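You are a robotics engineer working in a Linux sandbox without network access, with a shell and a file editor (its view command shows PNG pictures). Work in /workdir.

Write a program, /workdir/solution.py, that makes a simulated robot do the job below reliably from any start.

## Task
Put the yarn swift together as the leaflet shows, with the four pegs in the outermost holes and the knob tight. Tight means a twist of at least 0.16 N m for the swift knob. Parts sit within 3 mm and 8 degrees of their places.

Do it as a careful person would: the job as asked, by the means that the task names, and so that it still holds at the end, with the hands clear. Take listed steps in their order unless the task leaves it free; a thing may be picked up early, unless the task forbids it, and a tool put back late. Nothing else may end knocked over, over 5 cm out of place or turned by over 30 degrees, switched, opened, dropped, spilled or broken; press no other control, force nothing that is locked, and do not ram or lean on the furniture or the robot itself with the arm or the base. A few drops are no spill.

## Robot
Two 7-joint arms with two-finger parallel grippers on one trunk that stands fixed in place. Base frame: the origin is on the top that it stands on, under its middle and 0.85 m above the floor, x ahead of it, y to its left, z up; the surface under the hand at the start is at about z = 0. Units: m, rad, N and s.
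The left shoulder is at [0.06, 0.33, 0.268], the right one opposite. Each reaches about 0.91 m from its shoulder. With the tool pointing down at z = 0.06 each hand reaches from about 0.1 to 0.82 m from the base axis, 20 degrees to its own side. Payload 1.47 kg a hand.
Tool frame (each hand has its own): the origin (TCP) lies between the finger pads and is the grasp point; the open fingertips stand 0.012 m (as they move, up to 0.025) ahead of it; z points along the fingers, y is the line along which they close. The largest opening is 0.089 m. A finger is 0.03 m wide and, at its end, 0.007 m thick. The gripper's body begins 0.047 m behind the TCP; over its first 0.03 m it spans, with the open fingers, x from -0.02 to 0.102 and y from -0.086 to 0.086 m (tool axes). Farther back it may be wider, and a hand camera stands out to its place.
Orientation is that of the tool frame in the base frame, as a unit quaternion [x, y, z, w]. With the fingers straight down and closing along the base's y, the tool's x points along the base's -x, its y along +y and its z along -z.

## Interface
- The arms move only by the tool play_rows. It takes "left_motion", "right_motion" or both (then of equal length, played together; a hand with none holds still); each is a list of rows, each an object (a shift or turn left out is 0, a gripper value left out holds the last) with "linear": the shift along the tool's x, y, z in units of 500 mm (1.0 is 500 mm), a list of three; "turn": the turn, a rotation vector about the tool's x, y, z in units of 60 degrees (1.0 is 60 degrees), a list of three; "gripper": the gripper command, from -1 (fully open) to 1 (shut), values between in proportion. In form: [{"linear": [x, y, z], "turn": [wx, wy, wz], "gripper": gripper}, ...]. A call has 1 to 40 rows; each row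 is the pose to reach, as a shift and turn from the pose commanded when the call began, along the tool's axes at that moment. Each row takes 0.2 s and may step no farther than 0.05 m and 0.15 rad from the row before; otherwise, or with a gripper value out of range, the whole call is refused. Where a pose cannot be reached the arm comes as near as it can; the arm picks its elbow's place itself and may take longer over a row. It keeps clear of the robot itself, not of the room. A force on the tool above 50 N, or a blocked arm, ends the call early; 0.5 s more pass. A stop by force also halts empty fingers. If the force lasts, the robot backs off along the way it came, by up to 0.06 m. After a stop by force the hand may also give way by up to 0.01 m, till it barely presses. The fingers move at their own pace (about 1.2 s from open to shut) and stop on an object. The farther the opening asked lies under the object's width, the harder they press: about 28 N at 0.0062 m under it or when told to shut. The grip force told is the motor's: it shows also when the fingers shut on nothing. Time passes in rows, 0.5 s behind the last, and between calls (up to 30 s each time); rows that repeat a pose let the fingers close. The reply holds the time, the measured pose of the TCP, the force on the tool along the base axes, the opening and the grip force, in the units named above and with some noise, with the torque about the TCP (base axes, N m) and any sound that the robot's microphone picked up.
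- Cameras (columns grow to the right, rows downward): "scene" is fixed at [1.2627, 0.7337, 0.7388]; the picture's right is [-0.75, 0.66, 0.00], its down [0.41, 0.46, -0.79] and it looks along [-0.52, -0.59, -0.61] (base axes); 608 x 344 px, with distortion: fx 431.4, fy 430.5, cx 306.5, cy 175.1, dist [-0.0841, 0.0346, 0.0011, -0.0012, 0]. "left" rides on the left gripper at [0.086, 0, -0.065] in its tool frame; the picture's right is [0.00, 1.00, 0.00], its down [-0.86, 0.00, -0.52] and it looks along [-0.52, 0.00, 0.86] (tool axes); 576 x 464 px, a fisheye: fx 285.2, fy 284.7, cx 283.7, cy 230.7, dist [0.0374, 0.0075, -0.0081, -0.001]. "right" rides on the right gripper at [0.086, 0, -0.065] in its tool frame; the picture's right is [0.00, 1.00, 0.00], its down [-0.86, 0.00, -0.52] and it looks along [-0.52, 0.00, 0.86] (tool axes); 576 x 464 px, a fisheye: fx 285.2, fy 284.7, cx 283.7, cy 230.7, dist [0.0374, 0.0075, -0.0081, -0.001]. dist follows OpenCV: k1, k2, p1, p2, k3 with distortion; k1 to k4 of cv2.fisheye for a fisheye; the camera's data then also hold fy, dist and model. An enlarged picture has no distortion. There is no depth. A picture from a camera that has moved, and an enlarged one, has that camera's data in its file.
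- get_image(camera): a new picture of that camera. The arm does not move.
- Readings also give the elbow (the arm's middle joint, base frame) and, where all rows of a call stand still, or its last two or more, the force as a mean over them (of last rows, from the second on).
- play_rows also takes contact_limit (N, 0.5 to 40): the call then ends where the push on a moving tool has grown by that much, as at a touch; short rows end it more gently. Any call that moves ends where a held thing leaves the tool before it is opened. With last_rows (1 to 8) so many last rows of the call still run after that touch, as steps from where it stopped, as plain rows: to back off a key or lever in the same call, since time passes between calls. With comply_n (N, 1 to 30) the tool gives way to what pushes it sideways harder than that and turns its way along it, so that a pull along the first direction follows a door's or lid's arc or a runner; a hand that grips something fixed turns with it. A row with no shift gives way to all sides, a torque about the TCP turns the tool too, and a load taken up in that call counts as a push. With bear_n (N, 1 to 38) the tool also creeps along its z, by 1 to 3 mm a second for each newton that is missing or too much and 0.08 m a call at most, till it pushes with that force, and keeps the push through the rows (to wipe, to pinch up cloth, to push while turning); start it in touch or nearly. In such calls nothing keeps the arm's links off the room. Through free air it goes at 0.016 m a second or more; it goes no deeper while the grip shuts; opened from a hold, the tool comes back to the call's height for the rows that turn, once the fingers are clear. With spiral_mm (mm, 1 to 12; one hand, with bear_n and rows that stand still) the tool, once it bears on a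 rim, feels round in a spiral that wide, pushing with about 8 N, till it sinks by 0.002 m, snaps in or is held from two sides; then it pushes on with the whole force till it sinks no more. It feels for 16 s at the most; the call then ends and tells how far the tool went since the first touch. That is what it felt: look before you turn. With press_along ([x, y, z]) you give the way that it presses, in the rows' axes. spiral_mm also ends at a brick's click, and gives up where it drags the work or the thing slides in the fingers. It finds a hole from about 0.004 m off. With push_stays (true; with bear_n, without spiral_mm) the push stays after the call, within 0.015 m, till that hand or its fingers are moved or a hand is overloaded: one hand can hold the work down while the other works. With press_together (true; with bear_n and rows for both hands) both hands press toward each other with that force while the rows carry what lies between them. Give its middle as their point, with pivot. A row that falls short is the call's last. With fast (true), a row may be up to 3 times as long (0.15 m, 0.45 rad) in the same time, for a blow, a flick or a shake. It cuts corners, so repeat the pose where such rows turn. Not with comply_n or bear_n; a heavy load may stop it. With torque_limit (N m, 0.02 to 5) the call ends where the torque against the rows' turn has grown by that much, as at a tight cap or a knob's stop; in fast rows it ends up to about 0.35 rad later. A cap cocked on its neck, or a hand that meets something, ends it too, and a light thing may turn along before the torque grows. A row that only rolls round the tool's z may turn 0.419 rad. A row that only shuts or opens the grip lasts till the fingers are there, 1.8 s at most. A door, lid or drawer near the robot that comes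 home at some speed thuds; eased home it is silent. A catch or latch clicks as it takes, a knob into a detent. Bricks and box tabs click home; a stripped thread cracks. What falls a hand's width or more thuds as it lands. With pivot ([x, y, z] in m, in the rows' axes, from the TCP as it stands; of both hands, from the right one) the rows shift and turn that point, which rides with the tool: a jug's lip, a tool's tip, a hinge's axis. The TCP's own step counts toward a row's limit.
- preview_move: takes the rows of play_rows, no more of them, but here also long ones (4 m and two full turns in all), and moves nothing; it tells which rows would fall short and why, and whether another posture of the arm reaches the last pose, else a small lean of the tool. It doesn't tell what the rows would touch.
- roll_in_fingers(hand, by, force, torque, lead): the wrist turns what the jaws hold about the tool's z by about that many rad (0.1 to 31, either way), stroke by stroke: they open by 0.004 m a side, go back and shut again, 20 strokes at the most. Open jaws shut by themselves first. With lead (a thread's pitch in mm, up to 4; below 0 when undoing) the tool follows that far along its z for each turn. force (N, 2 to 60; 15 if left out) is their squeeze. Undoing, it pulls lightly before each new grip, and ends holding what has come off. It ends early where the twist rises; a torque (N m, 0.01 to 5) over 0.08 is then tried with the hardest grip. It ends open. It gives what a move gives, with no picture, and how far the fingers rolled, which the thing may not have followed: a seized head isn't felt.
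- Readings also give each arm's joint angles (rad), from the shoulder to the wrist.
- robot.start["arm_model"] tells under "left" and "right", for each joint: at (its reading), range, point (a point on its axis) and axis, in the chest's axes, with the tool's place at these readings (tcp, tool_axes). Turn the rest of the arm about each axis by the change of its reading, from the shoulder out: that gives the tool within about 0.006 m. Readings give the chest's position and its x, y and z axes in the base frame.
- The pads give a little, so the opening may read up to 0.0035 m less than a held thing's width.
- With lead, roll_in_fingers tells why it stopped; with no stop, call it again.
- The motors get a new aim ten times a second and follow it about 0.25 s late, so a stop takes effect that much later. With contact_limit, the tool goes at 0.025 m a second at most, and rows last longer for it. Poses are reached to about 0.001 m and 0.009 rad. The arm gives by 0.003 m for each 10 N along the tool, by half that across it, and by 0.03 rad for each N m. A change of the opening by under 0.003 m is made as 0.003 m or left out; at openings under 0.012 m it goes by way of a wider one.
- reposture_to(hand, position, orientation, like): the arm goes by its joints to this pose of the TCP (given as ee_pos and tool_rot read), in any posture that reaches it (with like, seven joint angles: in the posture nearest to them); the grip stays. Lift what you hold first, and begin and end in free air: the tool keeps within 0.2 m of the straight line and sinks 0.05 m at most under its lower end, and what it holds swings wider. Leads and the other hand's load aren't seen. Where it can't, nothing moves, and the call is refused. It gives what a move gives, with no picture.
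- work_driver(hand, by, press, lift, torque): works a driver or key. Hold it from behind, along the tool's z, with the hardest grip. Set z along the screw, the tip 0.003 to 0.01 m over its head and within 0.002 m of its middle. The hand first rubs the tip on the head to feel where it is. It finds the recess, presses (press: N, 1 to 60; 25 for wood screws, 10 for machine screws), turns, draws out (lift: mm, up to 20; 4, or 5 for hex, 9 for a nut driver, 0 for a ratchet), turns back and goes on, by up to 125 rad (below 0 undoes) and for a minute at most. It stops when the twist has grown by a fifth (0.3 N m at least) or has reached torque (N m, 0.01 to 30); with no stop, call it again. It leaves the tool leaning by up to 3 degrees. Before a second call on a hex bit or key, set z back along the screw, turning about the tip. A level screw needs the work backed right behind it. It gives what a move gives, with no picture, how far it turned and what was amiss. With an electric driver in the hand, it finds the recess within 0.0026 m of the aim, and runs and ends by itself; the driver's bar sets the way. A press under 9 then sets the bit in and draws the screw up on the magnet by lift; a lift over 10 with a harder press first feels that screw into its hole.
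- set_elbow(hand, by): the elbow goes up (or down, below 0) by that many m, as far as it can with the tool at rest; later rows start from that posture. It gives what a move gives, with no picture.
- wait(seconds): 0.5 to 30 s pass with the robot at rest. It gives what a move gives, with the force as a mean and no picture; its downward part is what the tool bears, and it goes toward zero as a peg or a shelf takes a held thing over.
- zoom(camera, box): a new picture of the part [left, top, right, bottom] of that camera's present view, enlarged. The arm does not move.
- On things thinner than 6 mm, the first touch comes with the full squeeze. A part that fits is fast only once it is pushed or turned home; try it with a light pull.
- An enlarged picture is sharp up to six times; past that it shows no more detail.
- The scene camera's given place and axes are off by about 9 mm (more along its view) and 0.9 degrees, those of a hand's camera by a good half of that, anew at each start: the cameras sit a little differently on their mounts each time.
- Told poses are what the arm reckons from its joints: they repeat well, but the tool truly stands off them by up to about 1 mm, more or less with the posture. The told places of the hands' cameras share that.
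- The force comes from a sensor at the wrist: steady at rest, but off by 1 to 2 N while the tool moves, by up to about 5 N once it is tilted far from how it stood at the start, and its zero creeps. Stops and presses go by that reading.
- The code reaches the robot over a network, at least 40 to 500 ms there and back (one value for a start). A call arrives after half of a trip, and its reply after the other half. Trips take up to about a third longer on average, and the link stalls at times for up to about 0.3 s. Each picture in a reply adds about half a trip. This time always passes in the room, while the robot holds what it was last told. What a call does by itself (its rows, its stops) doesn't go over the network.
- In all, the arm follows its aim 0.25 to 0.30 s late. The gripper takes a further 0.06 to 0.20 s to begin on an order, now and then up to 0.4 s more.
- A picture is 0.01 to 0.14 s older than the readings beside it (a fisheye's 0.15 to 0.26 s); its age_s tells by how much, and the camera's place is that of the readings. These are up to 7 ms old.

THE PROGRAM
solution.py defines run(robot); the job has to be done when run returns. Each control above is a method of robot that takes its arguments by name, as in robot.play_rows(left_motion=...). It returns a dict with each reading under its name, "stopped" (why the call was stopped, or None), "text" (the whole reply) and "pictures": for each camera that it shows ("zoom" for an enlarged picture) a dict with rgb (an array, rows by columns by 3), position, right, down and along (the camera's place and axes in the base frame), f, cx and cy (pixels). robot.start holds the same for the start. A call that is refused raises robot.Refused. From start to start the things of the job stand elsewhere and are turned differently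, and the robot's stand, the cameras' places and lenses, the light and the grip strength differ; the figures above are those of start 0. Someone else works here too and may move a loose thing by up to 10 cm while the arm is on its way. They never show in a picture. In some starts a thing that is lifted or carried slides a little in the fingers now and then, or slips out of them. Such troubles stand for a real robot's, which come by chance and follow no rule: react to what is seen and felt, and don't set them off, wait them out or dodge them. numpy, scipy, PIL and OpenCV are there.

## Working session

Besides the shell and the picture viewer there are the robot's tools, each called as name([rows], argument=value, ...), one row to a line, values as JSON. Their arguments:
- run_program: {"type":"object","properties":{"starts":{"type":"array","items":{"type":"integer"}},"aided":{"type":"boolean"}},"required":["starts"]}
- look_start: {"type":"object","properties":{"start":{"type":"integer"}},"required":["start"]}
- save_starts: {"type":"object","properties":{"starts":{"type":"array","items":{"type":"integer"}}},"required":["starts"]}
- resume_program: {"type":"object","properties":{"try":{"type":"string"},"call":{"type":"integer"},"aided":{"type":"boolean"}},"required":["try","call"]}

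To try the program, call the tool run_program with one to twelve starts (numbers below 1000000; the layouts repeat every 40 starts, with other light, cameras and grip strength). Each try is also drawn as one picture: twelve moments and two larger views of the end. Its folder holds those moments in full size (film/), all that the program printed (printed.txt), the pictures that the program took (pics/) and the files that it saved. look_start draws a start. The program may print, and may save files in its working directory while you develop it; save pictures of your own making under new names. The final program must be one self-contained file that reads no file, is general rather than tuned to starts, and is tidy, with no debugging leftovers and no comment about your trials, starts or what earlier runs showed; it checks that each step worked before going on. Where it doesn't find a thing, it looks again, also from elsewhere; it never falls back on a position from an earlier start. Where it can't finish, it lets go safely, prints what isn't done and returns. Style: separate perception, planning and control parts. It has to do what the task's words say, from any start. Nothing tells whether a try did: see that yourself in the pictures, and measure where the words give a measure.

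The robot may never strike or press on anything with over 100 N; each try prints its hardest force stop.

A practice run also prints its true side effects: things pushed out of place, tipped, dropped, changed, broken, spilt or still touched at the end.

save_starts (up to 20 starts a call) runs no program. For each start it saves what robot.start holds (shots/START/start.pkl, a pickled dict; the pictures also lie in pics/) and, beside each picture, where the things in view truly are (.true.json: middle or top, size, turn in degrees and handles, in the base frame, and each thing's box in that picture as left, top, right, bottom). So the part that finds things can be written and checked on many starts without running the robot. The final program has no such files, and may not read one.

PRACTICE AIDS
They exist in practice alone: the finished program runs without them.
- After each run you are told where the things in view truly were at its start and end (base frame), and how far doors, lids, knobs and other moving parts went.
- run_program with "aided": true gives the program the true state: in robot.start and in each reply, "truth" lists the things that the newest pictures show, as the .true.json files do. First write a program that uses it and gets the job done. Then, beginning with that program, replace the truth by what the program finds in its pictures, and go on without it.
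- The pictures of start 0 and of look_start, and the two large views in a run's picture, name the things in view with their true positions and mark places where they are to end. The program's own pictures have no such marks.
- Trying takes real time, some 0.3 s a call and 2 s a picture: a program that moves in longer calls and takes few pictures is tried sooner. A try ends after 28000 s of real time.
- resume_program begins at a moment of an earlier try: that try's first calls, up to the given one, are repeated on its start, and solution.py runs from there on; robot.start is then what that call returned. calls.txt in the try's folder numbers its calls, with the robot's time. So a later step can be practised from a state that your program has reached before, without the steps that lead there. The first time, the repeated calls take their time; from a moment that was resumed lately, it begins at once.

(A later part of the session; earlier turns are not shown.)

```bash
cd /workdir && cat src/f_control.py
```

```text
# ======================================================================================
# Control: one hand
# ======================================================================================

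class Trouble(Exception):
    """A step did not go as planned; the job looks again and tries anew."""


class Refusal(Trouble):
    """The robot has refused a move."""


class Slipped(Exception):
    """The part has left the fingers."""


class Impossible(Exception):
    """The job cannot be finished."""


class Link:
    """The robot, with its newest readings."""

    def __init__(self, robot):
        self.robot, self.readings = robot, robot.start

    def call(self, name, **arguments):
        reply = getattr(self.robot, name)(**arguments)
        if 'left_ee_pos' in reply:
            self.readings = reply
        return reply


class Hand:
    def __init__(self, link, side):
        self.link, self.side = link, side
        self.lens = View(link.robot.start['pictures'][side])
        self.mount = inverse(self.tool) @ self.lens.pose
        self.calibrated = False
        self.thing, self.hold = None, None  # what the fingers hold, and its pose in the tool frame
        self.source = None                  # that thing's pose before, how far it was lifted, and in which posture

    def reading(self, name):
        return np.array(self.link.readings[f'{self.side}_{name}'], float)

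    @property
    def tool(self):
        return pose(self.reading('ee_pos'), Rotation.from_quat(self.reading('tool_rot')).as_matrix())

    @property
    def joints(self):
        return self.reading('joint angles')

    @property
    def reach(self):
        return Reach(self.side, self.tool, self.joints)

    @property
    def opening(self):
        return float(np.clip(self.reading('width'), 0, FULL_OPENING))

    def spheres(self):
        """Spheres that cover the hand and its load, in the tool frame."""
        load = [part_spheres(self.thing.kind, self.hold)] if self.thing else []
        return np.concatenate([hand_spheres(self.opening), *load])

    def near(self, thing):
        """The corners of the thing that lie near the fingers."""
        return thing.hull()[length(thing.hull() - origin(self.tool)) < 0.125]

    def act(self, name, **arguments):
        """Makes a call that moves this hand and tells why it was stopped, if it was."""
        try:
            reply = self.link.call(name, **arguments)
        except self.link.robot.Refused as refusal:
            raise Refusal(f'{name} was refused: {refusal}') from None
        if self.thing:
            self.thing.pose = self.tool @ self.hold
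            if self.opening < self.thing.kind.width - 0.007 or 'left the tool' in (reply['stopped'] or ''):
                self.thing = None
                raise Slipped('the part slipped out of the fingers')
        return reply['stopped']

    def play(self, targets, **options):
        """Goes through these tool poses, a row for each."""
        rows = [{'linear': (origin(T) / 0.5).tolist(), 'turn': (rotation_vector(T) / np.radians(60)).tolist()}
                for T in inverse(self.tool) @ np.array(targets)]
        return self.act('play_rows', **{f'{self.side}_motion': rows}, **options)

    def slide(self, target, step=0.03, **options):
        """Goes straight to the tool pose, by at most that step in each row."""
        change = inverse(self.tool) @ target
        count = np.clip(np.ceil(max(length(origin(change)) / step, length(rotation_vector(change)) / 0.11)), 1, 40)
        return self.play(between(self.tool, target, int(count) + 1)[1:], **options)

    def move(self, target, step=0.03, **options):
        """Slides through free air; a hand that meets something there goes back the way it came."""
        start, stopped = self.tool, self.slide(target, step, **options)
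        if not stopped and length(origin(self.tool) - origin(target)) > 0.003:
            stopped = self.slide(target, step, **options)
        if stopped:
            self.slide(start, 0.01)
        if stopped or length(origin(self.tool) - origin(target)) > 0.006:
            raise Trouble(f'the hand did not get there: {stopped}')

    def reposture(self, reach):
        turn = Rotation.from_matrix(axes(reach.tool)).as_quat()
        return self.act('reposture_to', hand=self.side, position=origin(reach.tool).tolist(),
                        orientation=turn.tolist(), like=reach.posture.tolist())

    def swing(self, reach):
        """Goes by the joints to the tool pose, in that posture, and back again if the arm meets something."""
        start, stopped = self.reach, self.reposture(reach)
        if stopped:
            with contextlib.suppress(Refusal):
                self.reposture(start)
            raise Trouble(f'the arm did not get there: {stopped}')

    def line_up(self, target, point=np.zeros(3), tolerance=0.0003):
        """Brings a point of the tool frame to its place in the target pose.

        The joints stick a little, but alike on like moves; so the hand comes down anew and makes up for the last miss.
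        """
        self.move(target)
        for _ in range(4):
            miss = origin(target @ pose(point)) - origin(self.tool @ pose(point))
            if length(level(miss)) < tolerance:
                break
            self.play([shifted(self.tool, miss + height * Z) for height in (0.004, 0.008, 0.008, 0.004, 0.0)])

    def spiral(self):
        """Presses straight down and feels round till the held part sinks, then pushes it on."""
        down = axes(self.tool).T @ -Z
        self.act('play_rows', **{f'{self.side}_motion': [{}]}, bear_n=6, spiral_mm=4, press_along=down.tolist())

    def grip(self, opening):
        command = float(np.clip(1 - 2 * opening / FULL_OPENING, -1, 1))
        self.act('play_rows', **{f'{self.side}_motion': [{'gripper': command}]})

    def release(self):
        kind, self.thing = self.thing.kind, None
        self.grip(release_opening(kind))

    def draw_back(self):
        self.move(backed_off(self.tool, RETREAT), 0.01)
        self.rest()

    def roll(self, angle, torque):
        """Turns the knob between the fingers along its thread, and tells why that stopped."""
        lead = float(np.copysign(THREAD_LEAD, angle))
        return self.act('roll_in_fingers', hand=self.side, by=angle, force=15, torque=torque, lead=lead)

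    def rest(self):
        """Lets the arm settle and tells the force on the tool."""
        self.act('wait', seconds=0.5)
        return self.reading('contact_force')

    def view(self, points=None):
        """A picture from where the hand stands, fingers and all; enlarged round the points if there are any."""
        if points is None:
            picture = self.link.call('get_image', camera=self.side)['pictures'][self.side]
            return View(picture, self.tool @ self.mount)
        self.lens.pose = self.tool @ self.mount
        size = np.array(self.lens.clear.shape[::-1])
        pixels = np.clip(self.lens.project(points), 0, size)
        half = np.clip(np.ptp(pixels, axis=0).max() / 2 + 12, 48, 180)
        centre = np.clip((pixels.min(0) + pixels.max(0)) / 2, half, size - half)
        box = [int(value) for value in (*(centre - half), *(centre + half))]
        picture = self.link.call('zoom', camera=self.side, box=box)['pictures']['zoom']
        return View(picture, self.tool @ self.mount)

    def look(self, points=None):
        """A view with the gripper masked."""
        return self.view(points).hide([place(self.tool, hull) for hull in gripper_hulls(self.opening)])

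    def field_of_view(self):
        """A view in the tool frame, masked where the gripper and its load hide the room."""
        view = copy.deepcopy(self.lens)
        view.pose = self.mount
        return view.hide(gripper_hulls(self.opening) + [Thing(self.thing.kind, self.hold).hull()])

    def calibrate(self):
        """Finds how the camera sits on its mount, by the open fingers."""
        fingers = np.split(place(self.tool, OPEN_FINGERS.edges[:, 0]), 2)
        mount = find_mount([self.view(points) for points in fingers], self.tool)
        if mount is not None:
            self.mount, self.calibrated = mount, True


# ======================================================================================
# Control: getting about and looking
# ======================================================================================

class Crew:
    """Both hands at the table: takes them from place to place and keeps the scene up to date by their cameras."""

    def __init__(self, robot):
        self.link = Link(robot)
        self.hands = {side: Hand(self.link, side) for side in SIDES}
        self.scene = Scene(pose(BOARD_SIZE[2] * Z))
        self.planner = Planner(robot.start, self.scene)
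        self.working = None

    def joints(self):
        return {side: hand.joints for side, hand in self.hands.items()}

    def holder(self, thing):
        return next((hand for hand in self.hands.values() if hand.thing is thing), None)

    def bias(self):
        """The cost of using each hand; changing hands takes time."""
        return {side: 3.0 * (self.working not in (None, side)) for side in SIDES}

    def route(self, hand, reach):
        """The way for the hand; a load that is boxed in is first taken aside."""
        route = self.planner.route(hand.reach, reach, hand.spheres(), [hand.thing])
        if route.cost > RISKY and hand.thing:
            step = self.planner.sidestep(hand.reach, hand.spheres(), [hand.thing])
            if step:
                hand.move(step.tool, 0.01)
                route = self.planner.route(hand.reach, reach, hand.spheres(), [hand.thing])
        return route

    def make_room(self, hand, route):
        """Gets the other arm out of the way of this one."""
        self.working, other = hand.side, self.hands[OTHER[hand.side]]
        if self.planner.arm_gap(hand.side, route.postures, hand.spheres(), other.joints[None])[0] < 0.09:
            self.travel(self.planner.parking(other.side, other.joints, route.postures, hand.spheres()), busy=False)
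        if self.planner.arm_gap(hand.side, route.postures, hand.spheres(), other.joints[None], 0.0)[0] < 0:
            raise Trouble('the other arm is in the way')

    def swing(self, hand, reach, splits=2):
        """Takes the hand by its joints to the reach; a way that the robot refuses as a whole is gone in halves."""
        try:
            hand.swing(reach)
        except Refusal:
            if not splits:
                raise
            halfway = (hand.joints + reach.posture) / 2
            for stop in (Reach(hand.side, self.planner.arms[hand.side].tool(halfway), halfway), reach):
                self.swing(hand, stop, splits - 1)

    def follow(self, hand, route, reach):
        """Goes along the route; False if the arm has to plan anew, since it has risen in another posture."""
        if route.stops:
            rise, *others = route.stops
            if length(origin(rise.tool) - origin(hand.tool)) > 0.002:
                hand.move(rise.tool)
                if np.abs(hand.joints - rise.posture).max() > 0.5:
                    return False
            for stop in others:
                self.swing(hand, stop)
        if not route.stops or route.stops[-1] is not reach:
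            low_in_the_unknown = reach.tool[2, 3] < 0.2 and self.scene.off_board(origin(reach.tool)) > 0.05
            hand.move(reach.tool, **({'contact_limit': 10} if low_in_the_unknown else {}))
        return True

    def travel(self, reach, busy=True, risk=COLLISION):
        """Takes a hand to a tool pose, by a route that costs less than the risk; a busy hand has the right of way."""
        if reach is None:
            raise Trouble('there is no way to get there')
        hand = self.hands[reach.side]
        try:
            for _ in range(4):
                route = self.route(hand, reach)
                if route.cost >= risk:
                    break
                if busy:
                    self.make_room(hand, route)
                if self.follow(hand, route, reach):
                    return hand
            raise Trouble('there is no safe way to get there')
        except Trouble:
            self.planner.shunned[hand.side].append(reach.posture)
            raise

    def go_and_see(self, target, distance, avoid=(), subject=None, sides=SIDES):
        """Takes the handiest camera to that distance over the target, and returns its hand."""
        options = [self.planner.viewpoint(target, distance, hand.side, hand.joints, hand.mount, avoid, subject)
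                   for hand in self.hands.values() if hand.side in sides and not hand.thing]
        bias = self.bias()
        best = min(filter(None, options), key=lambda reach: reach.cost + bias[reach.side], default=None)
        hand = self.travel(best, risk=RISKY)
        if hand.opening < FULL_OPENING - 0.002:
            hand.grip(FULL_OPENING)
        hand.rest()
        if not hand.calibrated:
            hand.calibrate()
        return hand

    def watch(self, hand, thing, points=None):
        """An enlarged view of the thing, or of these points of it, with all masked that may hide it."""
        return self.scene.mask(hand.look(thing.hull() if points is None else points), thing)

    def measure(self, hand, thing, spread, points=None):
        """Fits a thing that has moved by about the spread, in its own axes, and keeps the pose if it is good."""
        view = self.watch(hand, thing, points)
        found = fit([view], shape_at(thing.kind, thing.pose), thing.pose, spread, axes(thing.pose))
        if found.good:
            thing.pose = found.pose
        return found

    def measure_hold(self, hand):
        """Finds how the part sits in the fingers; False if the picture shows it neither so nor as it was."""
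        thing = hand.thing
        found = fit_held(thing.kind, hand.look(hand.near(thing)), thing.pose)
        if found.good:
            thing.pose, hand.hold = found.pose, inverse(hand.tool) @ found.pose
        return found.support > FAIR_SUPPORT or found.hidden

    def measure_cross(self, hand, arm):
        """Finds how an arm on the spindle has turned, and with it the rest of the cross; False if it is not seen."""
        cross = self.scene.cross()
        found = fit_turned(self.scene.mask(hand.look(), arm, [thing for thing in cross if thing.kind in ARMS]), arm)
        if found.support > FAIR_SUPPORT:
            change = found.pose @ inverse(arm.pose)
            for thing in cross:
                thing.pose = change @ thing.pose
        return found.support > FAIR_SUPPORT

    def check_swift(self):
        """Looks anew from above at where the foot stands and how the cross has turned; returns the hand that looks."""
        foot, = self.scene.of(FOOT)
        before = origin(foot.pose)
        hand = self.go_and_see(before, 0.34)
        if self.measure(hand, foot, [0.003, 0.003, 0.0007, 0, 0, 0]).support < FAIR_SUPPORT:
            hand = self.search(foot)
        for thing in self.scene.fitted:
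            thing.pose = shifted(thing.pose, level(origin(foot.pose) - before))
        if self.scene.cross():
            self.measure_cross(hand, self.scene.cross()[0])
        return hand

    def spot(self, hand, overview, kind, rough):
        """Yields the things of this kind that the scene does not have yet: guessed in the overview, proved enlarged."""
        cast = red_cast(overview, self.scene.board)
        for guess in rough:
            thing = Thing(kind, guess)
            if self.scene.is_taken(thing):
                continue
            around = origin(guess) + (thing.hull() - origin(guess)) * (1.8 if kind in (WASHER, KNOB) else 1.15)
            view = self.scene.mask(copy.deepcopy(overview) if kind in ARMS else hand.look(around), thing)
            found = settle_pose(kind, view, guess, 0.008 if kind is PEG else 0.005)
            thing.pose = found.pose
            if found.support > SURE_SUPPORT and shows(view, thing, cast) and not self.scene.is_taken(thing):
                yield thing

    def find_the_board(self):
        """Finds the board roughly in the first pictures and exactly from above, or else by looks round the table."""
        from_afar = View(self.link.robot.start['pictures']['scene'])
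        rough = find_board([from_afar] + [hand.look() for hand in self.hands.values()])
        looks = [(0.5 * heading(angle), 0.5) for angle in np.radians([0, -40, 40, -75, 75])]
        if rough is not None:
            self.scene.board, self.scene.racks = rough, [unseen_room(rough)]
            looks.insert(0, (origin(rough), 0.34))
        for target, distance in looks:
            with contextlib.suppress(Trouble):
                found = fit_board(self.go_and_see(target, distance).look(), rough)
                if found.support > FAIR_SUPPORT and not found.hidden:
                    self.scene.board = found.pose
                    return
        raise Impossible('the board with the kit was not found')

    def stations(self, near):
        """Points over the board and then round it to look down on, those near the given point first."""
        over, around = (place(self.scene.board, lattice(along, across, [0.0]))
                        for along, across in (([0.0, -0.2, 0.2], [0.0]), ([0.0, -0.33, 0.33], [-0.17, 0.17])))
        return [point for group in (over, around) for point in group[np.argsort(length(group - near))]]

    def tour(self, stations, distance):
        """Yields a hand and its view from over each station that one can reach."""
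        eyes = []
        for station in stations:
            try:
                hand = self.go_and_see(station, distance, eyes)
            except Trouble:
                continue
            eyes.append(origin(hand.tool @ hand.mount))
            yield hand, hand.look()

    def survey(self):
        """Finds the whole kit."""
        self.find_the_board()
        scene, notches = self.scene, {}
        wanted = {FOOT: 1, PEG: 4, LOWER_ARM: 2, WASHER: 2, KNOB: 1}
        scene.racks = [unseen_room(scene.board)]
        for hand, overview in self.tour(self.stations(origin(scene.board)), 0.34):
            if not scene.things:
                scene.board = fit_board(overview, scene.board).pose
            for kind in wanted:
                scene.racks = racks_under(scene.of(PEG), scene.board)
                rough = guesses(kind, [overview], scene) if wanted[kind] else []
                for thing in itertools.islice(self.spot(hand, overview, kind, rough), wanted[kind]):
                    if kind in ARMS:
                        notches[thing] = notch_evidence([hand.look(place(thing.pose, ring(0.03, 0.0)))], thing.pose)
                    scene.things.append(thing)
                    wanted[kind] -= 1
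            if not any(wanted.values()):
                min(notches, key=notches.get).kind = UPPER_ARM
                return
            scene.racks = [unseen_room(scene.board)]
        raise Impossible('not found: ' + ', '.join(kind.name for kind in wanted if wanted[kind]))

    def search(self, thing, likely=()):
        """Finds a thing that is not where it was, from over its last place first; returns the hand that sees it."""
        kind, last, overviews = thing.kind, level(origin(thing.pose)), []
        self.scene.things.remove(thing)
        for hand, overview in self.tour(np.repeat([last, *self.stations(last)], 2 if kind is PEG else 1, axis=0), 0.32):
            overviews.append(overview)
            fallen = fallen_peg_guesses(overviews[-2:], self.scene) if kind is PEG else []
            rough = itertools.chain(likely, stray_guesses(kind, overview, self.scene), fallen)
            for found in self.spot(hand, overview, kind, rough):
                thing.pose = found.pose
                self.scene.things.append(thing)
                return hand
        raise Impossible(f'the {kind.name} was lost')
```

```bash
cd /workdir && cat dev/build.py && ls -la solution.py && ls runs | tail -12
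```

```text
import glob,sys
s=''.join(open(f).read() for f in sorted(glob.glob('/workdir/src/*.py')))
if 'final' not in sys.argv:
    s+='\n'+open('/workdir/dev/hook.py').read()
    for a in sys.argv[1:]: s+='\n'+open(a).read()
open('/workdir/solution.py','w').write(s); compile(s,'solution.py','exec'); print(len(s.split('\n')),'lines')
-rw-r--r-- 1 agent agent 125679 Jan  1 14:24 solution.py
030_start87
030_start91
031_start70
031_start87
031_start92
031_start93
032_start244
032_start246
032_start252
032_start256
032_start265
032_start268
```

run_program(starts=[252,248], aided=true)

```text
start 252: the program ran to its end; ended at 714 s after 365 calls; force stops 0; side effects: none; picture: runs/033_start252/film.png
truly, at the start (base frame, m): swift arm middle [0.19, -0.235, 0.019], turned -45.0 degrees; swift arm middle [0.29, -0.417, 0.019], turned -45.0 degrees; nylon washer middle [0.214, -0.187, 0.014], turned -125.0 degrees; nylon washer middle [0.486, -0.481, 0.014], turned 33.0 degrees; swift peg middle [0.168, -0.079, 0.071], turned -45.0 degrees; swift peg middle [0.218, -0.129, 0.071], turned -45.0 degrees; swift peg middle [0.437, -0.348, 0.071], turned -45.0 degrees; swift peg middle [0.486, -0.397, 0.071], turned -45.0 degrees; swift knob middle [0.29, -0.535, 0.012], turned -151.0 degrees; parcel scale tare button middle [0.643, -0.057, 0.019], slid to -0.0 (shut 0.0, open 0.002); parcel scale middle [0.665, 0.042, 0.009], turned -45.0 degrees; label printer power switch middle [0.742, -0.12, 0.073], turned to -7.0 degrees (shut -7.0, open 7.0); yarn swift leaflet middle [0.443, 0.27, 0.133], turned -45.0 degrees; swift foot middle [0.327, -0.238, 0.058], turned -45.0 degrees; swift kit board middle [0.288, -0.277, 0.016], turned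 -45.0 degrees; label printer lid middle [0.832, -0.101, 0.095], turned to -0.0 degrees (shut 0.0, open 100.0)
truly, at the end (base frame, m): swift arm middle [0.327, -0.239, 0.074], turned -23.0 degrees; swift arm middle [0.328, -0.239, 0.074], turned 67.0 degrees; nylon washer middle [0.327, -0.239, 0.059], turned -140.0 degrees; nylon washer middle [0.328, -0.238, 0.089], turned 145.0 degrees; swift peg middle [0.258, -0.404, 0.123], turned -150.0 degrees; swift peg middle [0.162, -0.169, 0.123], turned 1.0 degrees; swift peg middle [0.397, -0.073, 0.123], turned -44.0 degrees; swift peg middle [0.493, -0.308, 0.124], turned -46.0 degrees; swift knob middle [0.328, -0.238, 0.106], turned -135.0 degrees; swift foot middle [0.328, -0.238, 0.058], turned -45.0 degrees; swift kit board middle [0.289, -0.277, 0.016], turned -45.0 degrees; yarn swift leaflet middle [0.443, 0.27, 0.133], turned -45.0 degrees; knitting machine needle ring middle [0.108, 0.571, 0.181], turned to -0.0 degrees (shut 0.0, open 360.0); parcel scale tare button middle [0.643, -0.057, 0.019], slid to -0.0 (shut 0.0, open 0.002); work table second drawer middle [0.127, -0.233, -0.146], slid to 0.0 (shut 0.0, open 0.296); knitting machine middle [0.136, 0.535, 0.128], turned -45.0 degrees
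truly, parts that move: parcel scale tare button slides from 0 (shut) to 2 (open) mm: -0 at the start, -0 to -0 on the way, -0 at the end; label printer power switch turns from -7 (shut) to 7 (open) degrees: -7 at the start, -7 to -7 on the way, -7 at the end; label printer lid turns from 0 (shut) to 100 (open) degrees: -0 at the start, -0 to -0 on the way, -0 at the end; label printer print button slides from 0 (shut) to 2 (open) mm: -0 at the start, -0 to -0 on the way, -0 at the end; work table second drawer slides from 0 (shut) to 296 (open) mm: 0 at the start, 0 to 0 on the way, 0 at the end; eyelet press lever turns from 0 (shut) to 50 (open) degrees: -0 at the start, -0 to -0 on the way, -0 at the end; eyelet press ram slides from 0 (shut) to 22 (open) mm: -0 at the start, -0 to -0 on the way, -0 at the end; work table third drawer slides from 0 (shut) to 296 (open) mm: 0 at the start, 0 to 0 on the way, 0 at the end

start 248: the program ran to its end; ended at 679 s after 344 calls; force stops 0; side effects: none; picture: runs/033_start248/film.png
truly, at the start (base frame, m): swift arm middle [0.75, 0.282, 0.019], turned 180.0 degrees; swift arm middle [0.55, 0.34, 0.019], turned 180.0 degrees; nylon washer middle [0.741, 0.213, 0.014], turned 76.0 degrees; nylon washer middle [0.512, 0.13, 0.014], turned -146.0 degrees; swift peg middle [0.875, 0.187, 0.071], turned 180.0 degrees; swift peg middle [0.805, 0.187, 0.071], turned 180.0 degrees; swift peg middle [0.495, 0.187, 0.071], turned 180.0 degrees; swift peg middle [0.425, 0.187, 0.071], turned 180.0 degrees; swift knob middle [0.417, 0.107, 0.016], turned 40.0 degrees; eyelet press lever middle [0.17, 0.055, 0.299], turned to -0.0 degrees (shut 0.0, open 50.0); label printer power switch middle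 [0.44, -0.19, 0.073], turned to -7.0 degrees (shut -7.0, open 7.0); label printer print button middle [0.345, -0.19, 0.07], slid to -0.0 (shut 0.0, open 0.002); label printer lid middle [0.39, -0.266, 0.095], turned to -0.0 degrees (shut 0.0, open 100.0); eyelet press ram middle [0.17, 0.03, 0.109], slid to -0.0 (shut 0.0, open 0.022); label printer middle [0.39, -0.205, 0.034], turned -180.0 degrees; parcel scale tare button middle [0.555, -0.164, 0.019], slid to -0.0 (shut 0.0, open 0.002)
truly, at the end (base frame, m): swift arm middle [0.65, 0.187, 0.074], turned 157.0 degrees; swift arm middle [0.65, 0.187, 0.074], turned -112.0 degrees; nylon washer middle [0.65, 0.187, 0.089], turned -147.0 degrees; swift peg middle [0.816, 0.118, 0.124], turned 162.0 degrees; swift peg middle [0.719, 0.353, 0.123], turned 179.0 degrees; swift peg middle [0.581, 0.021, 0.123], turned -60.0 degrees; swift peg middle [0.484, 0.257, 0.123], turned 163.0 degrees; swift knob middle [0.65, 0.187, 0.106], turned 98.0 degrees; swift foot middle [0.65, 0.187, 0.058], turned 180.0 degrees; swift kit board middle [0.65, 0.242, 0.016], turned 180.0 degrees; label printer lid middle [0.39, -0.266, 0.095], turned to -0.0 degrees (shut 0.0, open 100.0); label printer plug middle [0.23, -0.399, 0.12], turned -180.0 degrees; label printer power switch middle [0.44, -0.19, 0.073], turned to -7.0 degrees (shut -7.0, open 7.0); label printer print button middle [0.345, -0.19, 0.07], slid to -0.0 (shut 0.0, open 0.002); label printer middle [0.39, -0.205, 0.034], turned -180.0 degrees; label printer cord middle [0.286, -0.369, 0.022]
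truly, parts that move: eyelet press lever turns from 0 (shut) to 50 (open) degrees: -0 at the start, -0 to -0 on the way, -0 at the end; label printer power switch turns from -7 (shut) to 7 (open) degrees: -7 at the start, -7 to -7 on the way, -7 at the end; label printer print button slides from 0 (shut) to 2 (open) mm: -0 at the start, -0 to -0 on the way, -0 at the end; label printer lid turns from 0 (shut) to 100 (open) degrees: -0 at the start, -0 to -0 on the way, -0 at the end; eyelet press ram slides from 0 (shut) to 22 (open) mm: -0 at the start, -0 to -0 on the way, -0 at the end; parcel scale tare button slides from 0 (shut) to 2 (open) mm: -0 at the start, -0 to -0 on the way, -0 at the end; work table second drawer slides from 0 (shut) to 296 (open) mm: 0 at the start, 0 to 0 on the way, 0 at the end; work table third drawer slides from 0 (shut) to 296 (open) mm: 0 at the start, 0 to 0 on the way, 0 at the end
```

```bash
cd /workdir && for s in 033_start252 033_start248; do echo == $s; cat runs/$s/printed.txt | head; grep "leant\|blocked\|REFUSED\|!!" runs/$s/log.txt | head; tail -n 14 runs/$s/log.txt | cut -c1-150; done
```

```text
== 033_start252
  712  find_on_seat -> True True [ 0.21  0.54 -0.26]
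  712    f163 p101 speg sup 1.00 (397.0 -72.7 123.5) yaw 74.9 tilt 0.1 d [-0.9  0.9 -0. ] err [-0.   0.3  0.5]
  712    f164 p101 speg sup 1.00 (396.5 -73.9 126.9) yaw 74.9 tilt 1.6 d [-1.3 -0.3 -5.6] err [-0.5 -0.9  3.9]
  712    f165 p101 speg sup 0.86 (396.8 -73.0 140.6) yaw 74.9 tilt 0.4 d [-1.   0.6 -0.9] err [-0.2  0.  17.6]
  712  find_on_seat -> True True [-2.07  0.5  -0.39]
  712    f166 p102 speg sup 0.91 (258.3 -404.3 124.0) yaw 29.5 tilt 0.1 d [-0.4  0.1  0.2] err [ 0.3 -0.3  1. ]
  712    f167 p102 speg sup 0.91 (258.7 -403.5 125.1) yaw 29.5 tilt 0.4 d [-0.1  1.  -7.7] err [0.7 0.5 2.1]
  712    f168 p102 speg sup 0.63 (258.5 -404.1 140.8) yaw 29.5 tilt 0.3 d [-0.3  0.3 -1. ] err [ 0.5 -0.1 17.8]
  712  find_on_seat -> True True [-0.23  0.34  0.15]
  712    f169 p103 speg sup 0.96 (161.5 -169.2 123.7) yaw -150.1 tilt 0.1 d [-0.9  0.8  0.1] err [-0.5 -0.2  0.7]
  712    f170 p103 speg sup 0.92 (162.6 -169.6 125.3) yaw -150.1 tilt 0.4 d [ 0.1  0.4 -7.4] err [ 0.6 -0.6  2.3]
  712    f171 p103 speg sup 0.63 (162.0 -169.4 139.1) yaw -150.1 tilt 0.1 d [-0.5  0.7 -2.5] err [-0.  -0.4 16.1]
  712  find_on_seat -> True True [-0.31  0.45  0.09]
  712  END real 953 s, 103 pictures {'zoom': (90, 77), 'get_image': (13, 12), 'reposture_to': (30, 68), 'play_rows': (173, 393), 'wait': (56, 55), 'ro
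== 033_start248
  677  find_on_seat -> True True [ 0.47 -0.51  0.23]
  677    f167 p89 speg sup 0.96 (718.9 353.5 122.4) yaw 149.5 tilt 0.7 d [-0.9 -0.7 -1.5] err [-0.1  0.5 -0.6]
  677    f168 p89 speg sup 0.86 (718.8 353.4 132.3) yaw 149.5 tilt 0.2 d [-1.  -0.8 -0.7] err [-0.2  0.4  9.3]
  677    f169 p89 speg sup 0.87 (718.8 353.3 141.3) yaw 149.5 tilt 0.2 d [-1.1 -0.9 -0.7] err [-0.2  0.3 18.3]
  677  find_on_seat -> True True [-0.   -0.63 -1.51]
  677    f170 p90 speg sup 1.00 (581.1 21.3 124.3) yaw -105.2 tilt 0.3 d [-0.8 -0.6  0.4] err [0.1 0.3 1.3]
  677    f171 p90 speg sup 1.00 (581.7 22.6 127.8) yaw -105.2 tilt 1.1 d [-0.2  0.8 -5.1] err [0.7 1.6 4.8]
  677    f172 p90 speg sup 0.77 (581.3 21.7 141.6) yaw -105.2 tilt 0.1 d [-0.6 -0.2 -0.2] err [ 0.3  0.7 18.6]
  677  find_on_seat -> True True [-0.99  0.19  0.44]
  677    f173 p91 speg sup 0.94 (483.5 256.2 123.3) yaw -135.4 tilt 0.4 d [-0.4 -1.3 -0.3] err [-0.5 -0.8  0.3]
  677    f174 p91 speg sup 0.94 (484.4 255.8 124.6) yaw -135.4 tilt 0.0 d [ 0.5 -1.6 -8. ] err [ 0.4 -1.2  1.6]
  677    f175 p91 speg sup 0.62 (483.6 256.1 139.6) yaw -135.4 tilt 0.1 d [-0.3 -1.4 -2. ] err [-0.4 -0.9 16.6]
  677  find_on_seat -> True True [-0.59 -0.82 -0.27]
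  677  END real 853 s, 91 pictures {'zoom': (80, 55), 'get_image': (11, 9), 'reposture_to': (21, 42), 'wait': (54, 51), 'play_rows': (175, 379), 'roll
```

View /workdir/runs/033_start252/film.png

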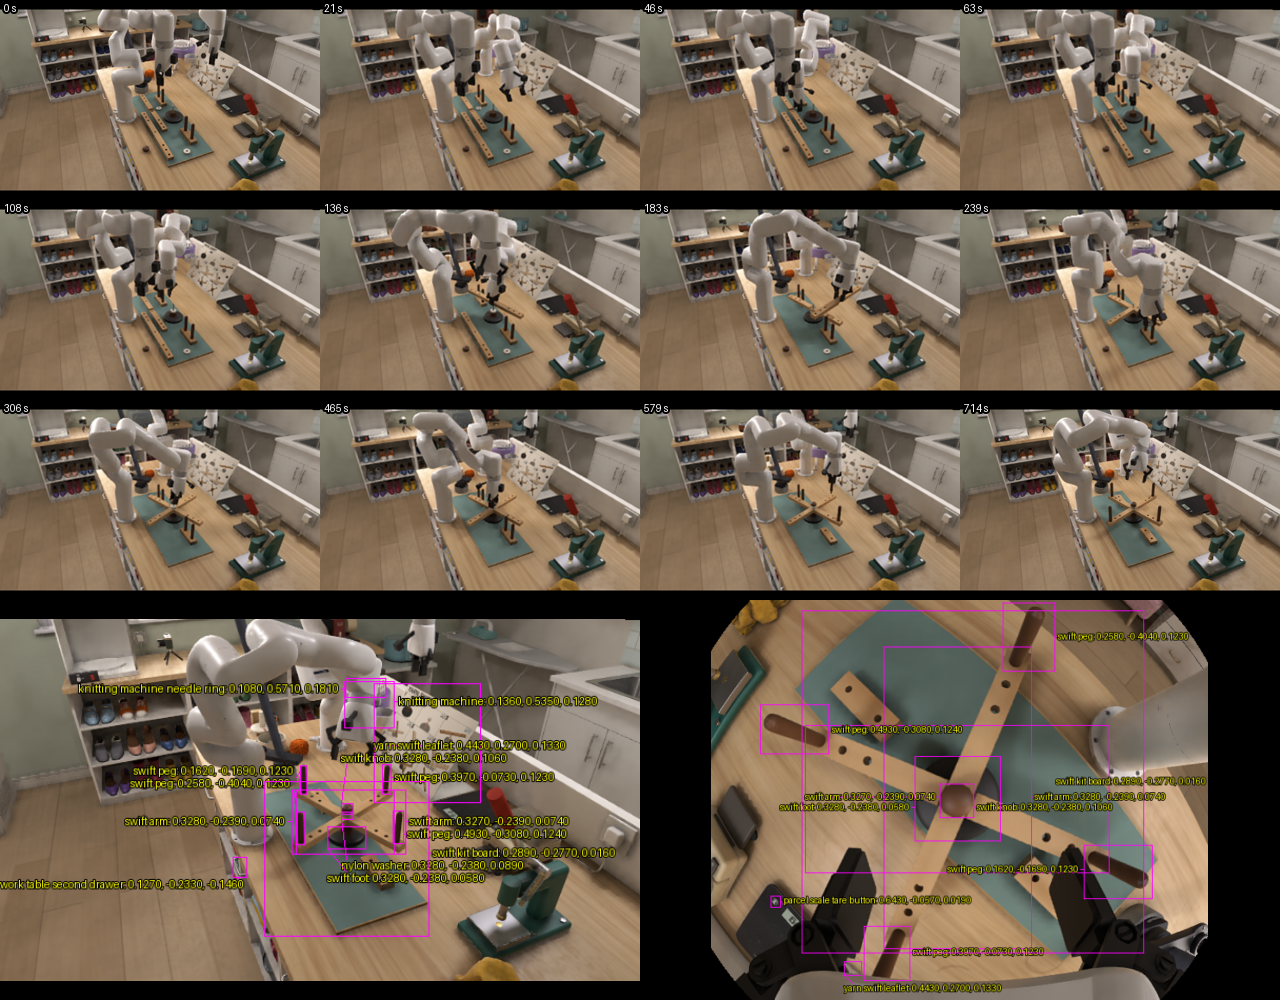

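```bash
cd /workdir && rm -rf /tmp/src_v5 && cp -r src /tmp/src_v5 && python3 dev/build.py final && grep -n "open(\|truth\|print(" solution.py | head -20 && md5sum solution.py
```

```text
2360 lines
2236:                print(f'Trying again: {trouble}.')
2267:                print(f'Trying again: {trouble}.')
2358:        print(f'Stopped, since {reason}. Not done: {", ".join(job.left_to_do) or "the last check"}.')
acfb29be270ec37213d1957080d55362  solution.py
```

run_program(starts=[253,264,267,271,305])

```text
start 253: the program ran to its end; ended at 834 s after 399 calls; force stops 0; side effects: none; picture: runs/034_start253/film.png
truly, at the start (base frame, m): swift arm middle [0.19, -0.235, 0.019], turned -45.0 degrees; swift arm middle [0.29, -0.417, 0.019], turned -45.0 degrees; nylon washer middle [0.281, -0.15, 0.014], turned -45.0 degrees; nylon washer middle [0.271, -0.512, 0.005], turned -121.0 degrees; swift peg middle [0.168, -0.079, 0.071], turned -45.0 degrees; swift peg middle [0.218, -0.129, 0.071], turned -45.0 degrees; swift peg middle [0.437, -0.348, 0.071], turned -45.0 degrees; swift peg middle [0.486, -0.397, 0.071], turned -45.0 degrees; swift knob middle [0.201, -0.468, 0.012], turned -137.0 degrees; yarn swift leaflet middle [0.451, 0.262, 0.133], turned -46.0 degrees; parcel scale tare button middle [0.643, -0.057, 0.019], slid to -0.0 (shut 0.0, open 0.002); parcel scale middle [0.665, 0.042, 0.009], turned -45.0 degrees; label printer power switch middle [0.742, -0.12, 0.073], turned to -7.0 degrees (shut -7.0, open 7.0); swift foot middle [0.327, -0.238, 0.058], turned -45.0 degrees
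truly, at the end (base frame, m): swift arm middle [0.327, -0.239, 0.074], turned -8.0 degrees; swift arm middle [0.328, -0.239, 0.074], turned 82.0 degrees; nylon washer middle [0.327, -0.239, 0.059], turned -25.0 degrees; nylon washer middle [0.327, -0.238, 0.089], turned -69.0 degrees; swift peg middle [0.304, -0.417, 0.123], turned -135.0 degrees; swift peg middle [0.149, -0.215, 0.123], turned 17.0 degrees; swift peg middle [0.351, -0.061, 0.123], turned -10.0 degrees; swift peg middle [0.506, -0.262, 0.124], turned -60.0 degrees; swift knob middle [0.327, -0.238, 0.106], turned -150.0 degrees; yarn swift leaflet middle [0.451, 0.262, 0.133], turned -46.0 degrees; swift kit board middle [0.288, -0.277, 0.016], turned -45.0 degrees; swift foot middle [0.327, -0.238, 0.058], turned -45.0 degrees; knitting machine needle ring middle [0.12, 0.567, 0.181], turned to -0.0 degrees (shut 0.0, open 360.0); knitting machine middle [0.147, 0.531, 0.128], turned -46.0 degrees
truly, parts that move: parcel scale tare button slides from 0 (shut) to 2 (open) mm: -0 at the start, -0 to -0 on the way, -0 at the end; label printer power switch turns from -7 (shut) to 7 (open) degrees: -7 at the start, -7 to -7 on the way, -7 at the end; work table second drawer slides from 0 (shut) to 296 (open) mm: 0 at the start, 0 to 0 on the way, 0 at the end; eyelet press lever turns from 0 (shut) to 50 (open) degrees: -0 at the start, -0 to -0 on the way, -0 at the end; eyelet press ram slides from 0 (shut) to 22 (open) mm: -0 at the start, -0 to -0 on the way, -0 at the end; label printer print button slides from 0 (shut) to 2 (open) mm: -0 at the start, -0 to -0 on the way, -0 at the end; work table third drawer slides from 0 (shut) to 296 (open) mm: 0 at the start, 0 to 0 on the way, 0 at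 the end; knitting machine needle ring turns from 0 (shut) to 360 (open) degrees: -0 at the start, -0 to -0 on the way, -0 at the end

start 264: the program ran to its end; ended at 690 s after 373 calls; force stops 0; side effects: none; picture: runs/034_start264/film.png
truly, at the start (base frame, m): swift arm middle [0.19, -0.235, 0.019], turned -45.0 degrees; swift arm middle [0.29, -0.417, 0.019], turned -45.0 degrees; nylon washer middle [0.255, -0.167, 0.014], turned 22.0 degrees; nylon washer middle [0.482, -0.315, 0.014], turned -29.0 degrees; swift peg middle [0.168, -0.079, 0.071], turned -45.0 degrees; swift peg middle [0.218, -0.129, 0.071], turned -45.0 degrees; swift peg middle [0.437, -0.348, 0.071], turned -45.0 degrees; swift peg middle [0.486, -0.397, 0.071], turned -45.0 degrees; swift knob middle [0.264, -0.515, 0.012], turned 158.0 degrees; parcel scale tare button middle [0.643, -0.057, 0.019], slid to -0.0 (shut 0.0, open 0.002); swift foot middle [0.327, -0.238, 0.058], turned -45.0 degrees; label printer power switch middle [0.742, -0.12, 0.073], turned to -7.0 degrees (shut -7.0, open 7.0); parcel scale middle [0.665, 0.042, 0.009], turned -45.0 degrees; swift kit board middle [0.288, -0.277, 0.016], turned -45.0 degrees; eyelet press lever middle [0.76, -0.485, 0.299], turned to -0.0 degrees (shut 0.0, open 50.0); yarn swift leaflet middle [0.451, 0.26, 0.133], turned -45.0 degrees
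truly, at the end (base frame, m): swift arm middle [0.327, -0.238, 0.074], turned -8.0 degrees; swift arm middle [0.327, -0.238, 0.074], turned 82.0 degrees; nylon washer middle [0.327, -0.237, 0.059], turned 58.0 degrees; nylon washer middle [0.328, -0.238, 0.089], turned 76.0 degrees; swift peg middle [0.301, -0.416, 0.123], turned -150.0 degrees; swift peg middle [0.149, -0.212, 0.124], turned 18.0 degrees; swift peg middle [0.353, -0.059, 0.123], turned -14.0 degrees; swift peg middle [0.505, -0.264, 0.124], turned -60.0 degrees; swift knob middle [0.327, -0.238, 0.106], turned 166.0 degrees; swift foot middle [0.327, -0.238, 0.058], turned -45.0 degrees; yarn swift leaflet middle [0.451, 0.26, 0.133], turned -45.0 degrees; swift kit board middle [0.289, -0.277, 0.016], turned -45.0 degrees; knitting machine needle ring middle [0.115, 0.56, 0.181], turned to -0.0 degrees (shut 0.0, open 360.0); parcel scale tare button middle [0.643, -0.057, 0.019], slid to -0.0 (shut 0.0, open 0.002); knitting machine middle [0.143, 0.524, 0.128], turned -45.0 degrees
truly, parts that move: parcel scale tare button slides from 0 (shut) to 2 (open) mm: -0 at the start, -0 to -0 on the way, -0 at the end; label printer power switch turns from -7 (shut) to 7 (open) degrees: -7 at the start, -7 to -7 on the way, -7 at the end; eyelet press lever turns from 0 (shut) to 50 (open) degrees: -0 at the start, -0 to -0 on the way, -0 at the end; eyelet press ram slides from 0 (shut) to 22 (open) mm: -0 at the start, -0 to -0 on the way, -0 at the end; label printer print button slides from 0 (shut) to 2 (open) mm: -0 at the start, -0 to -0 on the way, -0 at the end; knitting machine needle ring turns from 0 (shut) to 360 (open) degrees: -0 at the start, -0 to -0 on the way, -0 at the end

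start 267: the program ran to its end; ended at 851 s after 384 calls; force stops 0; side effects: none; picture: runs/034_start267/film.png
truly, at the start (base frame, m): swift arm middle [0.19, -0.235, 0.019], turned -45.0 degrees; swift arm middle [0.29, -0.417, 0.019], turned -45.0 degrees; nylon washer middle [0.281, -0.15, 0.014], turned -45.0 degrees; nylon washer middle [0.525, -0.45, 0.014], turned 39.0 degrees; swift peg middle [0.168, -0.079, 0.071], turned -45.0 degrees; swift peg middle [0.218, -0.129, 0.071], turned -45.0 degrees; swift peg middle [0.437, -0.348, 0.071], turned -45.0 degrees; swift peg middle [0.486, -0.397, 0.071], turned -45.0 degrees; swift knob middle [0.453, -0.488, 0.021], turned 120.0 degrees; eyelet press lever middle [0.76, -0.485, 0.299], turned to -0.0 degrees (shut 0.0, open 50.0); swift foot middle [0.327, -0.238, 0.058], turned -45.0 degrees; swift kit board middle [0.288, -0.277, 0.016], turned -45.0 degrees; parcel scale tare button middle [0.643, -0.057, 0.019], slid to -0.0 (shut 0.0, open 0.002); yarn swift leaflet middle [0.447, 0.265, 0.133], turned -46.0 degrees; eyelet press ram middle [0.778, -0.467, 0.109], slid to -0.0 (shut 0.0, open 0.022); parcel scale middle [0.665, 0.042, 0.009], turned -45.0 degrees
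truly, at the end (base frame, m): swift arm middle [0.327, -0.239, 0.074], turned -22.0 degrees; swift arm middle [0.327, -0.239, 0.074], turned 68.0 degrees; nylon washer middle [0.328, -0.239, 0.059], turned -6.0 degrees; nylon washer middle [0.327, -0.238, 0.089], turned 119.0 degrees; swift peg middle [0.259, -0.405, 0.123], turned -118.0 degrees; swift peg middle [0.16, -0.171, 0.123], turned -43.0 degrees; swift peg middle [0.395, -0.072, 0.123], turned 62.0 degrees; swift peg middle [0.493, -0.308, 0.124], turned -46.0 degrees; swift knob middle [0.327, -0.239, 0.106], turned 171.0 degrees; swift foot middle [0.327, -0.239, 0.058], turned -45.0 degrees; swift kit board middle [0.289, -0.277, 0.016], turned -45.0 degrees; yarn swift leaflet middle [0.447, 0.265, 0.133], turned -46.0 degrees; knitting machine needle ring middle [0.117, 0.571, 0.181], turned to -0.0 degrees (shut 0.0, open 360.0); work table second drawer middle [0.127, -0.233, -0.146], slid to 0.0 (shut 0.0, open 0.296); knitting machine middle [0.144, 0.535, 0.128], turned -46.0 degrees
truly, parts that move: eyelet press lever turns from 0 (shut) to 50 (open) degrees: -0 at the start, -0 to -0 on the way, -0 at the end; parcel scale tare button slides from 0 (shut) to 2 (open) mm: -0 at the start, -0 to -0 on the way, -0 at the end; eyelet press ram slides from 0 (shut) to 22 (open) mm: -0 at the start, -0 to -0 on the way, -0 at the end; label printer power switch turns from -7 (shut) to 7 (open) degrees: -7 at the start, -7 to -7 on the way, -7 at the end; work table second drawer slides from 0 (shut) to 296 (open) mm: 0 at the start, 0 to 0 on the way, 0 at the end; label printer print button slides from 0 (shut) to 2 (open) mm: -0 at the start, -0 to -0 on the way, -0 at the end; work table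 third drawer slides from 0 (shut) to 296 (open) mm: 0 at the start, 0 to 0 on the way, 0 at the end; knitting machine needle ring turns from 0 (shut) to 360 (open) degrees: -0 at the start, -0 to -0 on the way, -0 at the end

start 271: the program ran to its end; ended at 171 s after 151 calls; force stops 0; side effects: none; picture: runs/034_start271/film.png
truly, at the start (base frame, m): swift arm middle [0.75, 0.282, 0.019], turned 180.0 degrees; swift arm middle [0.55, 0.34, 0.019], turned -180.0 degrees; nylon washer middle [0.745, 0.157, 0.014], turned 180.0 degrees; nylon washer middle [0.411, 0.113, 0.013], turned -32.0 degrees; swift peg middle [0.875, 0.187, 0.071], turned 180.0 degrees; swift peg middle [0.805, 0.187, 0.071], turned 180.0 degrees; swift peg middle [0.495, 0.187, 0.071], turned 180.0 degrees; swift peg middle [0.425, 0.187, 0.071], turned 180.0 degrees; swift knob middle [0.503, 0.267, 0.021], turned 159.0 degrees; label printer power switch middle [0.44, -0.19, 0.073], turned to -7.0 degrees (shut -7.0, open 7.0); parcel scale tare button middle [0.555, -0.164, 0.019], slid to -0.0 (shut 0.0, open 0.002); label printer print button middle [0.345, -0.19, 0.07], slid to -0.0 (shut 0.0, open 0.002); label printer lid middle [0.39, -0.266, 0.095], turned to -0.0 degrees (shut 0.0, open 100.0); label printer middle [0.39, -0.205, 0.034], turned -180.0 degrees; parcel scale middle [0.61, -0.25, 0.009], turned 180.0 degrees; eyelet press lever middle [0.17, 0.055, 0.299], turned to -0.0 degrees (shut 0.0, open 50.0)
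truly, at the end (base frame, m): swift arm middle [0.75, 0.282, 0.019], turned 180.0 degrees; swift arm middle [0.55, 0.34, 0.019], turned -180.0 degrees; nylon washer middle [0.786, 0.142, 0.014], turned 173.0 degrees; nylon washer middle [0.411, 0.113, 0.013], turned -32.0 degrees; swift peg middle [0.875, 0.187, 0.071], turned 180.0 degrees; swift peg middle [0.805, 0.187, 0.071], turned 180.0 degrees; swift peg middle [0.495, 0.187, 0.071], turned 180.0 degrees; swift peg middle [0.425, 0.187, 0.071], turned 180.0 degrees; swift knob middle [0.503, 0.267, 0.021], turned 159.0 degrees; label printer power switch middle [0.44, -0.19, 0.073], turned to -7.0 degrees (shut -7.0, open 7.0); swift foot middle [0.65, 0.187, 0.058], turned -180.0 degrees; swift kit board middle [0.65, 0.242, 0.016], turned -180.0 degrees; parcel scale tare button middle [0.555, -0.164, 0.019], slid to -0.0 (shut 0.0, open 0.002); label printer print button middle [0.345, -0.19, 0.07], slid to -0.0 (shut 0.0, open 0.002); label printer lid middle [0.39, -0.266, 0.095], turned to -0.0 degrees (shut 0.0, open 100.0); label printer middle [0.39, -0.205, 0.034], turned -180.0 degrees
truly, parts that move: label printer power switch turns from -7 (shut) to 7 (open) degrees: -7 at the start, -7 to -7 on the way, -7 at the end; parcel scale tare button slides from 0 (shut) to 2 (open) mm: -0 at the start, -0 to -0 on the way, -0 at the end; label printer print button slides from 0 (shut) to 2 (open) mm: -0 at the start, -0 to -0 on the way, -0 at the end; label printer lid turns from 0 (shut) to 100 (open) degrees: -0 at the start, -0 to -0 on the way, -0 at the end; eyelet press lever turns from 0 (shut) to 50 (open) degrees: -0 at the start, -0 to -0 on the way, -0 at the end; eyelet press ram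 slides from 0 (shut) to 22 (open) mm: -0 at the start, -0 to -0 on the way, -0 at the end; work table second drawer slides from 0 (shut) to 296 (open) mm: 0 at the start, 0 to 0 on the way, 0 at the end
Trying again: no hand can get at the washer.
Trying again: no hand can get at the washer.
Trying again: no hand can get at the washer.
Trying again: no hand can get at the washer.
Trying again: no hand can get at the washer.
Trying again: no hand can get at the washer.
Trying again: no hand can get at the washer.
Trying again: no hand can get at the washer.
Trying again: no hand can get at the washer.
Trying again: no hand can get at the washer.
Stopped, since the washer could not be put in its place. Not done: lower washer, lower arm, upper arm, upper washer, knob, peg, peg, peg, peg.

start 305: the program ran to its end; ended at 886 s after 375 calls; force stops 0; side effects: none; picture: runs/034_start305/film.png
truly, at the start (base frame, m): swift arm middle [0.75, 0.282, 0.019], turned 180.0 degrees; swift arm middle [0.55, 0.34, 0.019], turned 180.0 degrees; nylon washer middle [0.744, 0.19, 0.014], turned -89.0 degrees; nylon washer middle [0.557, 0.217, 0.014], turned -1.0 degrees; swift peg middle [0.875, 0.187, 0.071], turned 180.0 degrees; swift peg middle [0.805, 0.187, 0.071], turned 180.0 degrees; swift peg middle [0.495, 0.187, 0.071], turned 180.0 degrees; swift peg middle [0.425, 0.187, 0.071], turned 180.0 degrees; swift knob middle [0.359, 0.108, 0.016], turned 105.0 degrees; label printer power switch middle [0.44, -0.19, 0.073], turned to -7.0 degrees (shut -7.0, open 7.0); label printer print button middle [0.345, -0.19, 0.07], slid to -0.0 (shut 0.0, open 0.002); label printer lid middle [0.39, -0.266, 0.095], turned to -0.0 degrees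 (shut 0.0, open 100.0); parcel scale tare button middle [0.555, -0.164, 0.019], slid to -0.0 (shut 0.0, open 0.002); label printer middle [0.39, -0.205, 0.034], turned -180.0 degrees; eyelet press lever middle [0.17, 0.055, 0.299], turned to -0.0 degrees (shut 0.0, open 50.0); eyelet press ram middle [0.17, 0.03, 0.109], slid to -0.0 (shut 0.0, open 0.022)
truly, at the end (base frame, m): swift arm middle [0.65, 0.187, 0.074], turned -150.0 degrees; swift arm middle [0.65, 0.187, 0.074], turned 120.0 degrees; nylon washer middle [0.651, 0.187, 0.059], turned -121.0 degrees; nylon washer middle [0.65, 0.187, 0.089], turned 38.0 degrees; swift peg middle [0.806, 0.277, 0.124], turned 177.0 degrees; swift peg middle [0.74, 0.03, 0.123], turned 120.0 degrees; swift peg middle [0.561, 0.342, 0.123], turned -166.0 degrees; swift peg middle [0.494, 0.097, 0.123], turned -120.0 degrees; swift knob middle [0.65, 0.187, 0.106], turned -145.0 degrees; label printer lid middle [0.39, -0.266, 0.095], turned to -0.0 degrees (shut 0.0, open 100.0); swift kit board middle [0.65, 0.242, 0.016], turned 180.0 degrees; label printer plug middle [0.23, -0.399, 0.12], turned -180.0 degrees; swift foot middle [0.65, 0.187, 0.058], turned 180.0 degrees; label printer power switch middle [0.44, -0.19, 0.073], turned to -7.0 degrees (shut -7.0, open 7.0); label printer print button middle [0.345, -0.19, 0.07], slid to -0.0 (shut 0.0, open 0.002); label printer middle [0.39, -0.205, 0.034], turned -180.0 degrees
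truly, parts that move: label printer power switch turns from -7 (shut) to 7 (open) degrees: -7 at the start, -7 to -7 on the way, -7 at the end; label printer print button slides from 0 (shut) to 2 (open) mm: -0 at the start, -0 to -0 on the way, -0 at the end; label printer lid turns from 0 (shut) to 100 (open) degrees: -0 at the start, -0 to -0 on the way, -0 at the end; parcel scale tare button slides from 0 (shut) to 2 (open) mm: -0 at the start, -0 to -0 on the way, -0 at the end; eyelet press lever turns from 0 (shut) to 50 (open) degrees: -0 at the start, -0 to -0 on the way, -0 at the end; eyelet press ram slides from 0 (shut) to 22 (open) mm: -0 at the start, -0 to -0 on the way, -0 at the end; work table second drawer slides from 0 (shut) to 296 (open) mm: 0 at the start, 0 to 0 on the way, 0 at the end; work table third drawer slides from 0 (shut) to 296 (open) mm: 0 at the start, 0 to 0 on the way, 0 at the end
Trying again: the part slipped out of the fingers.
```

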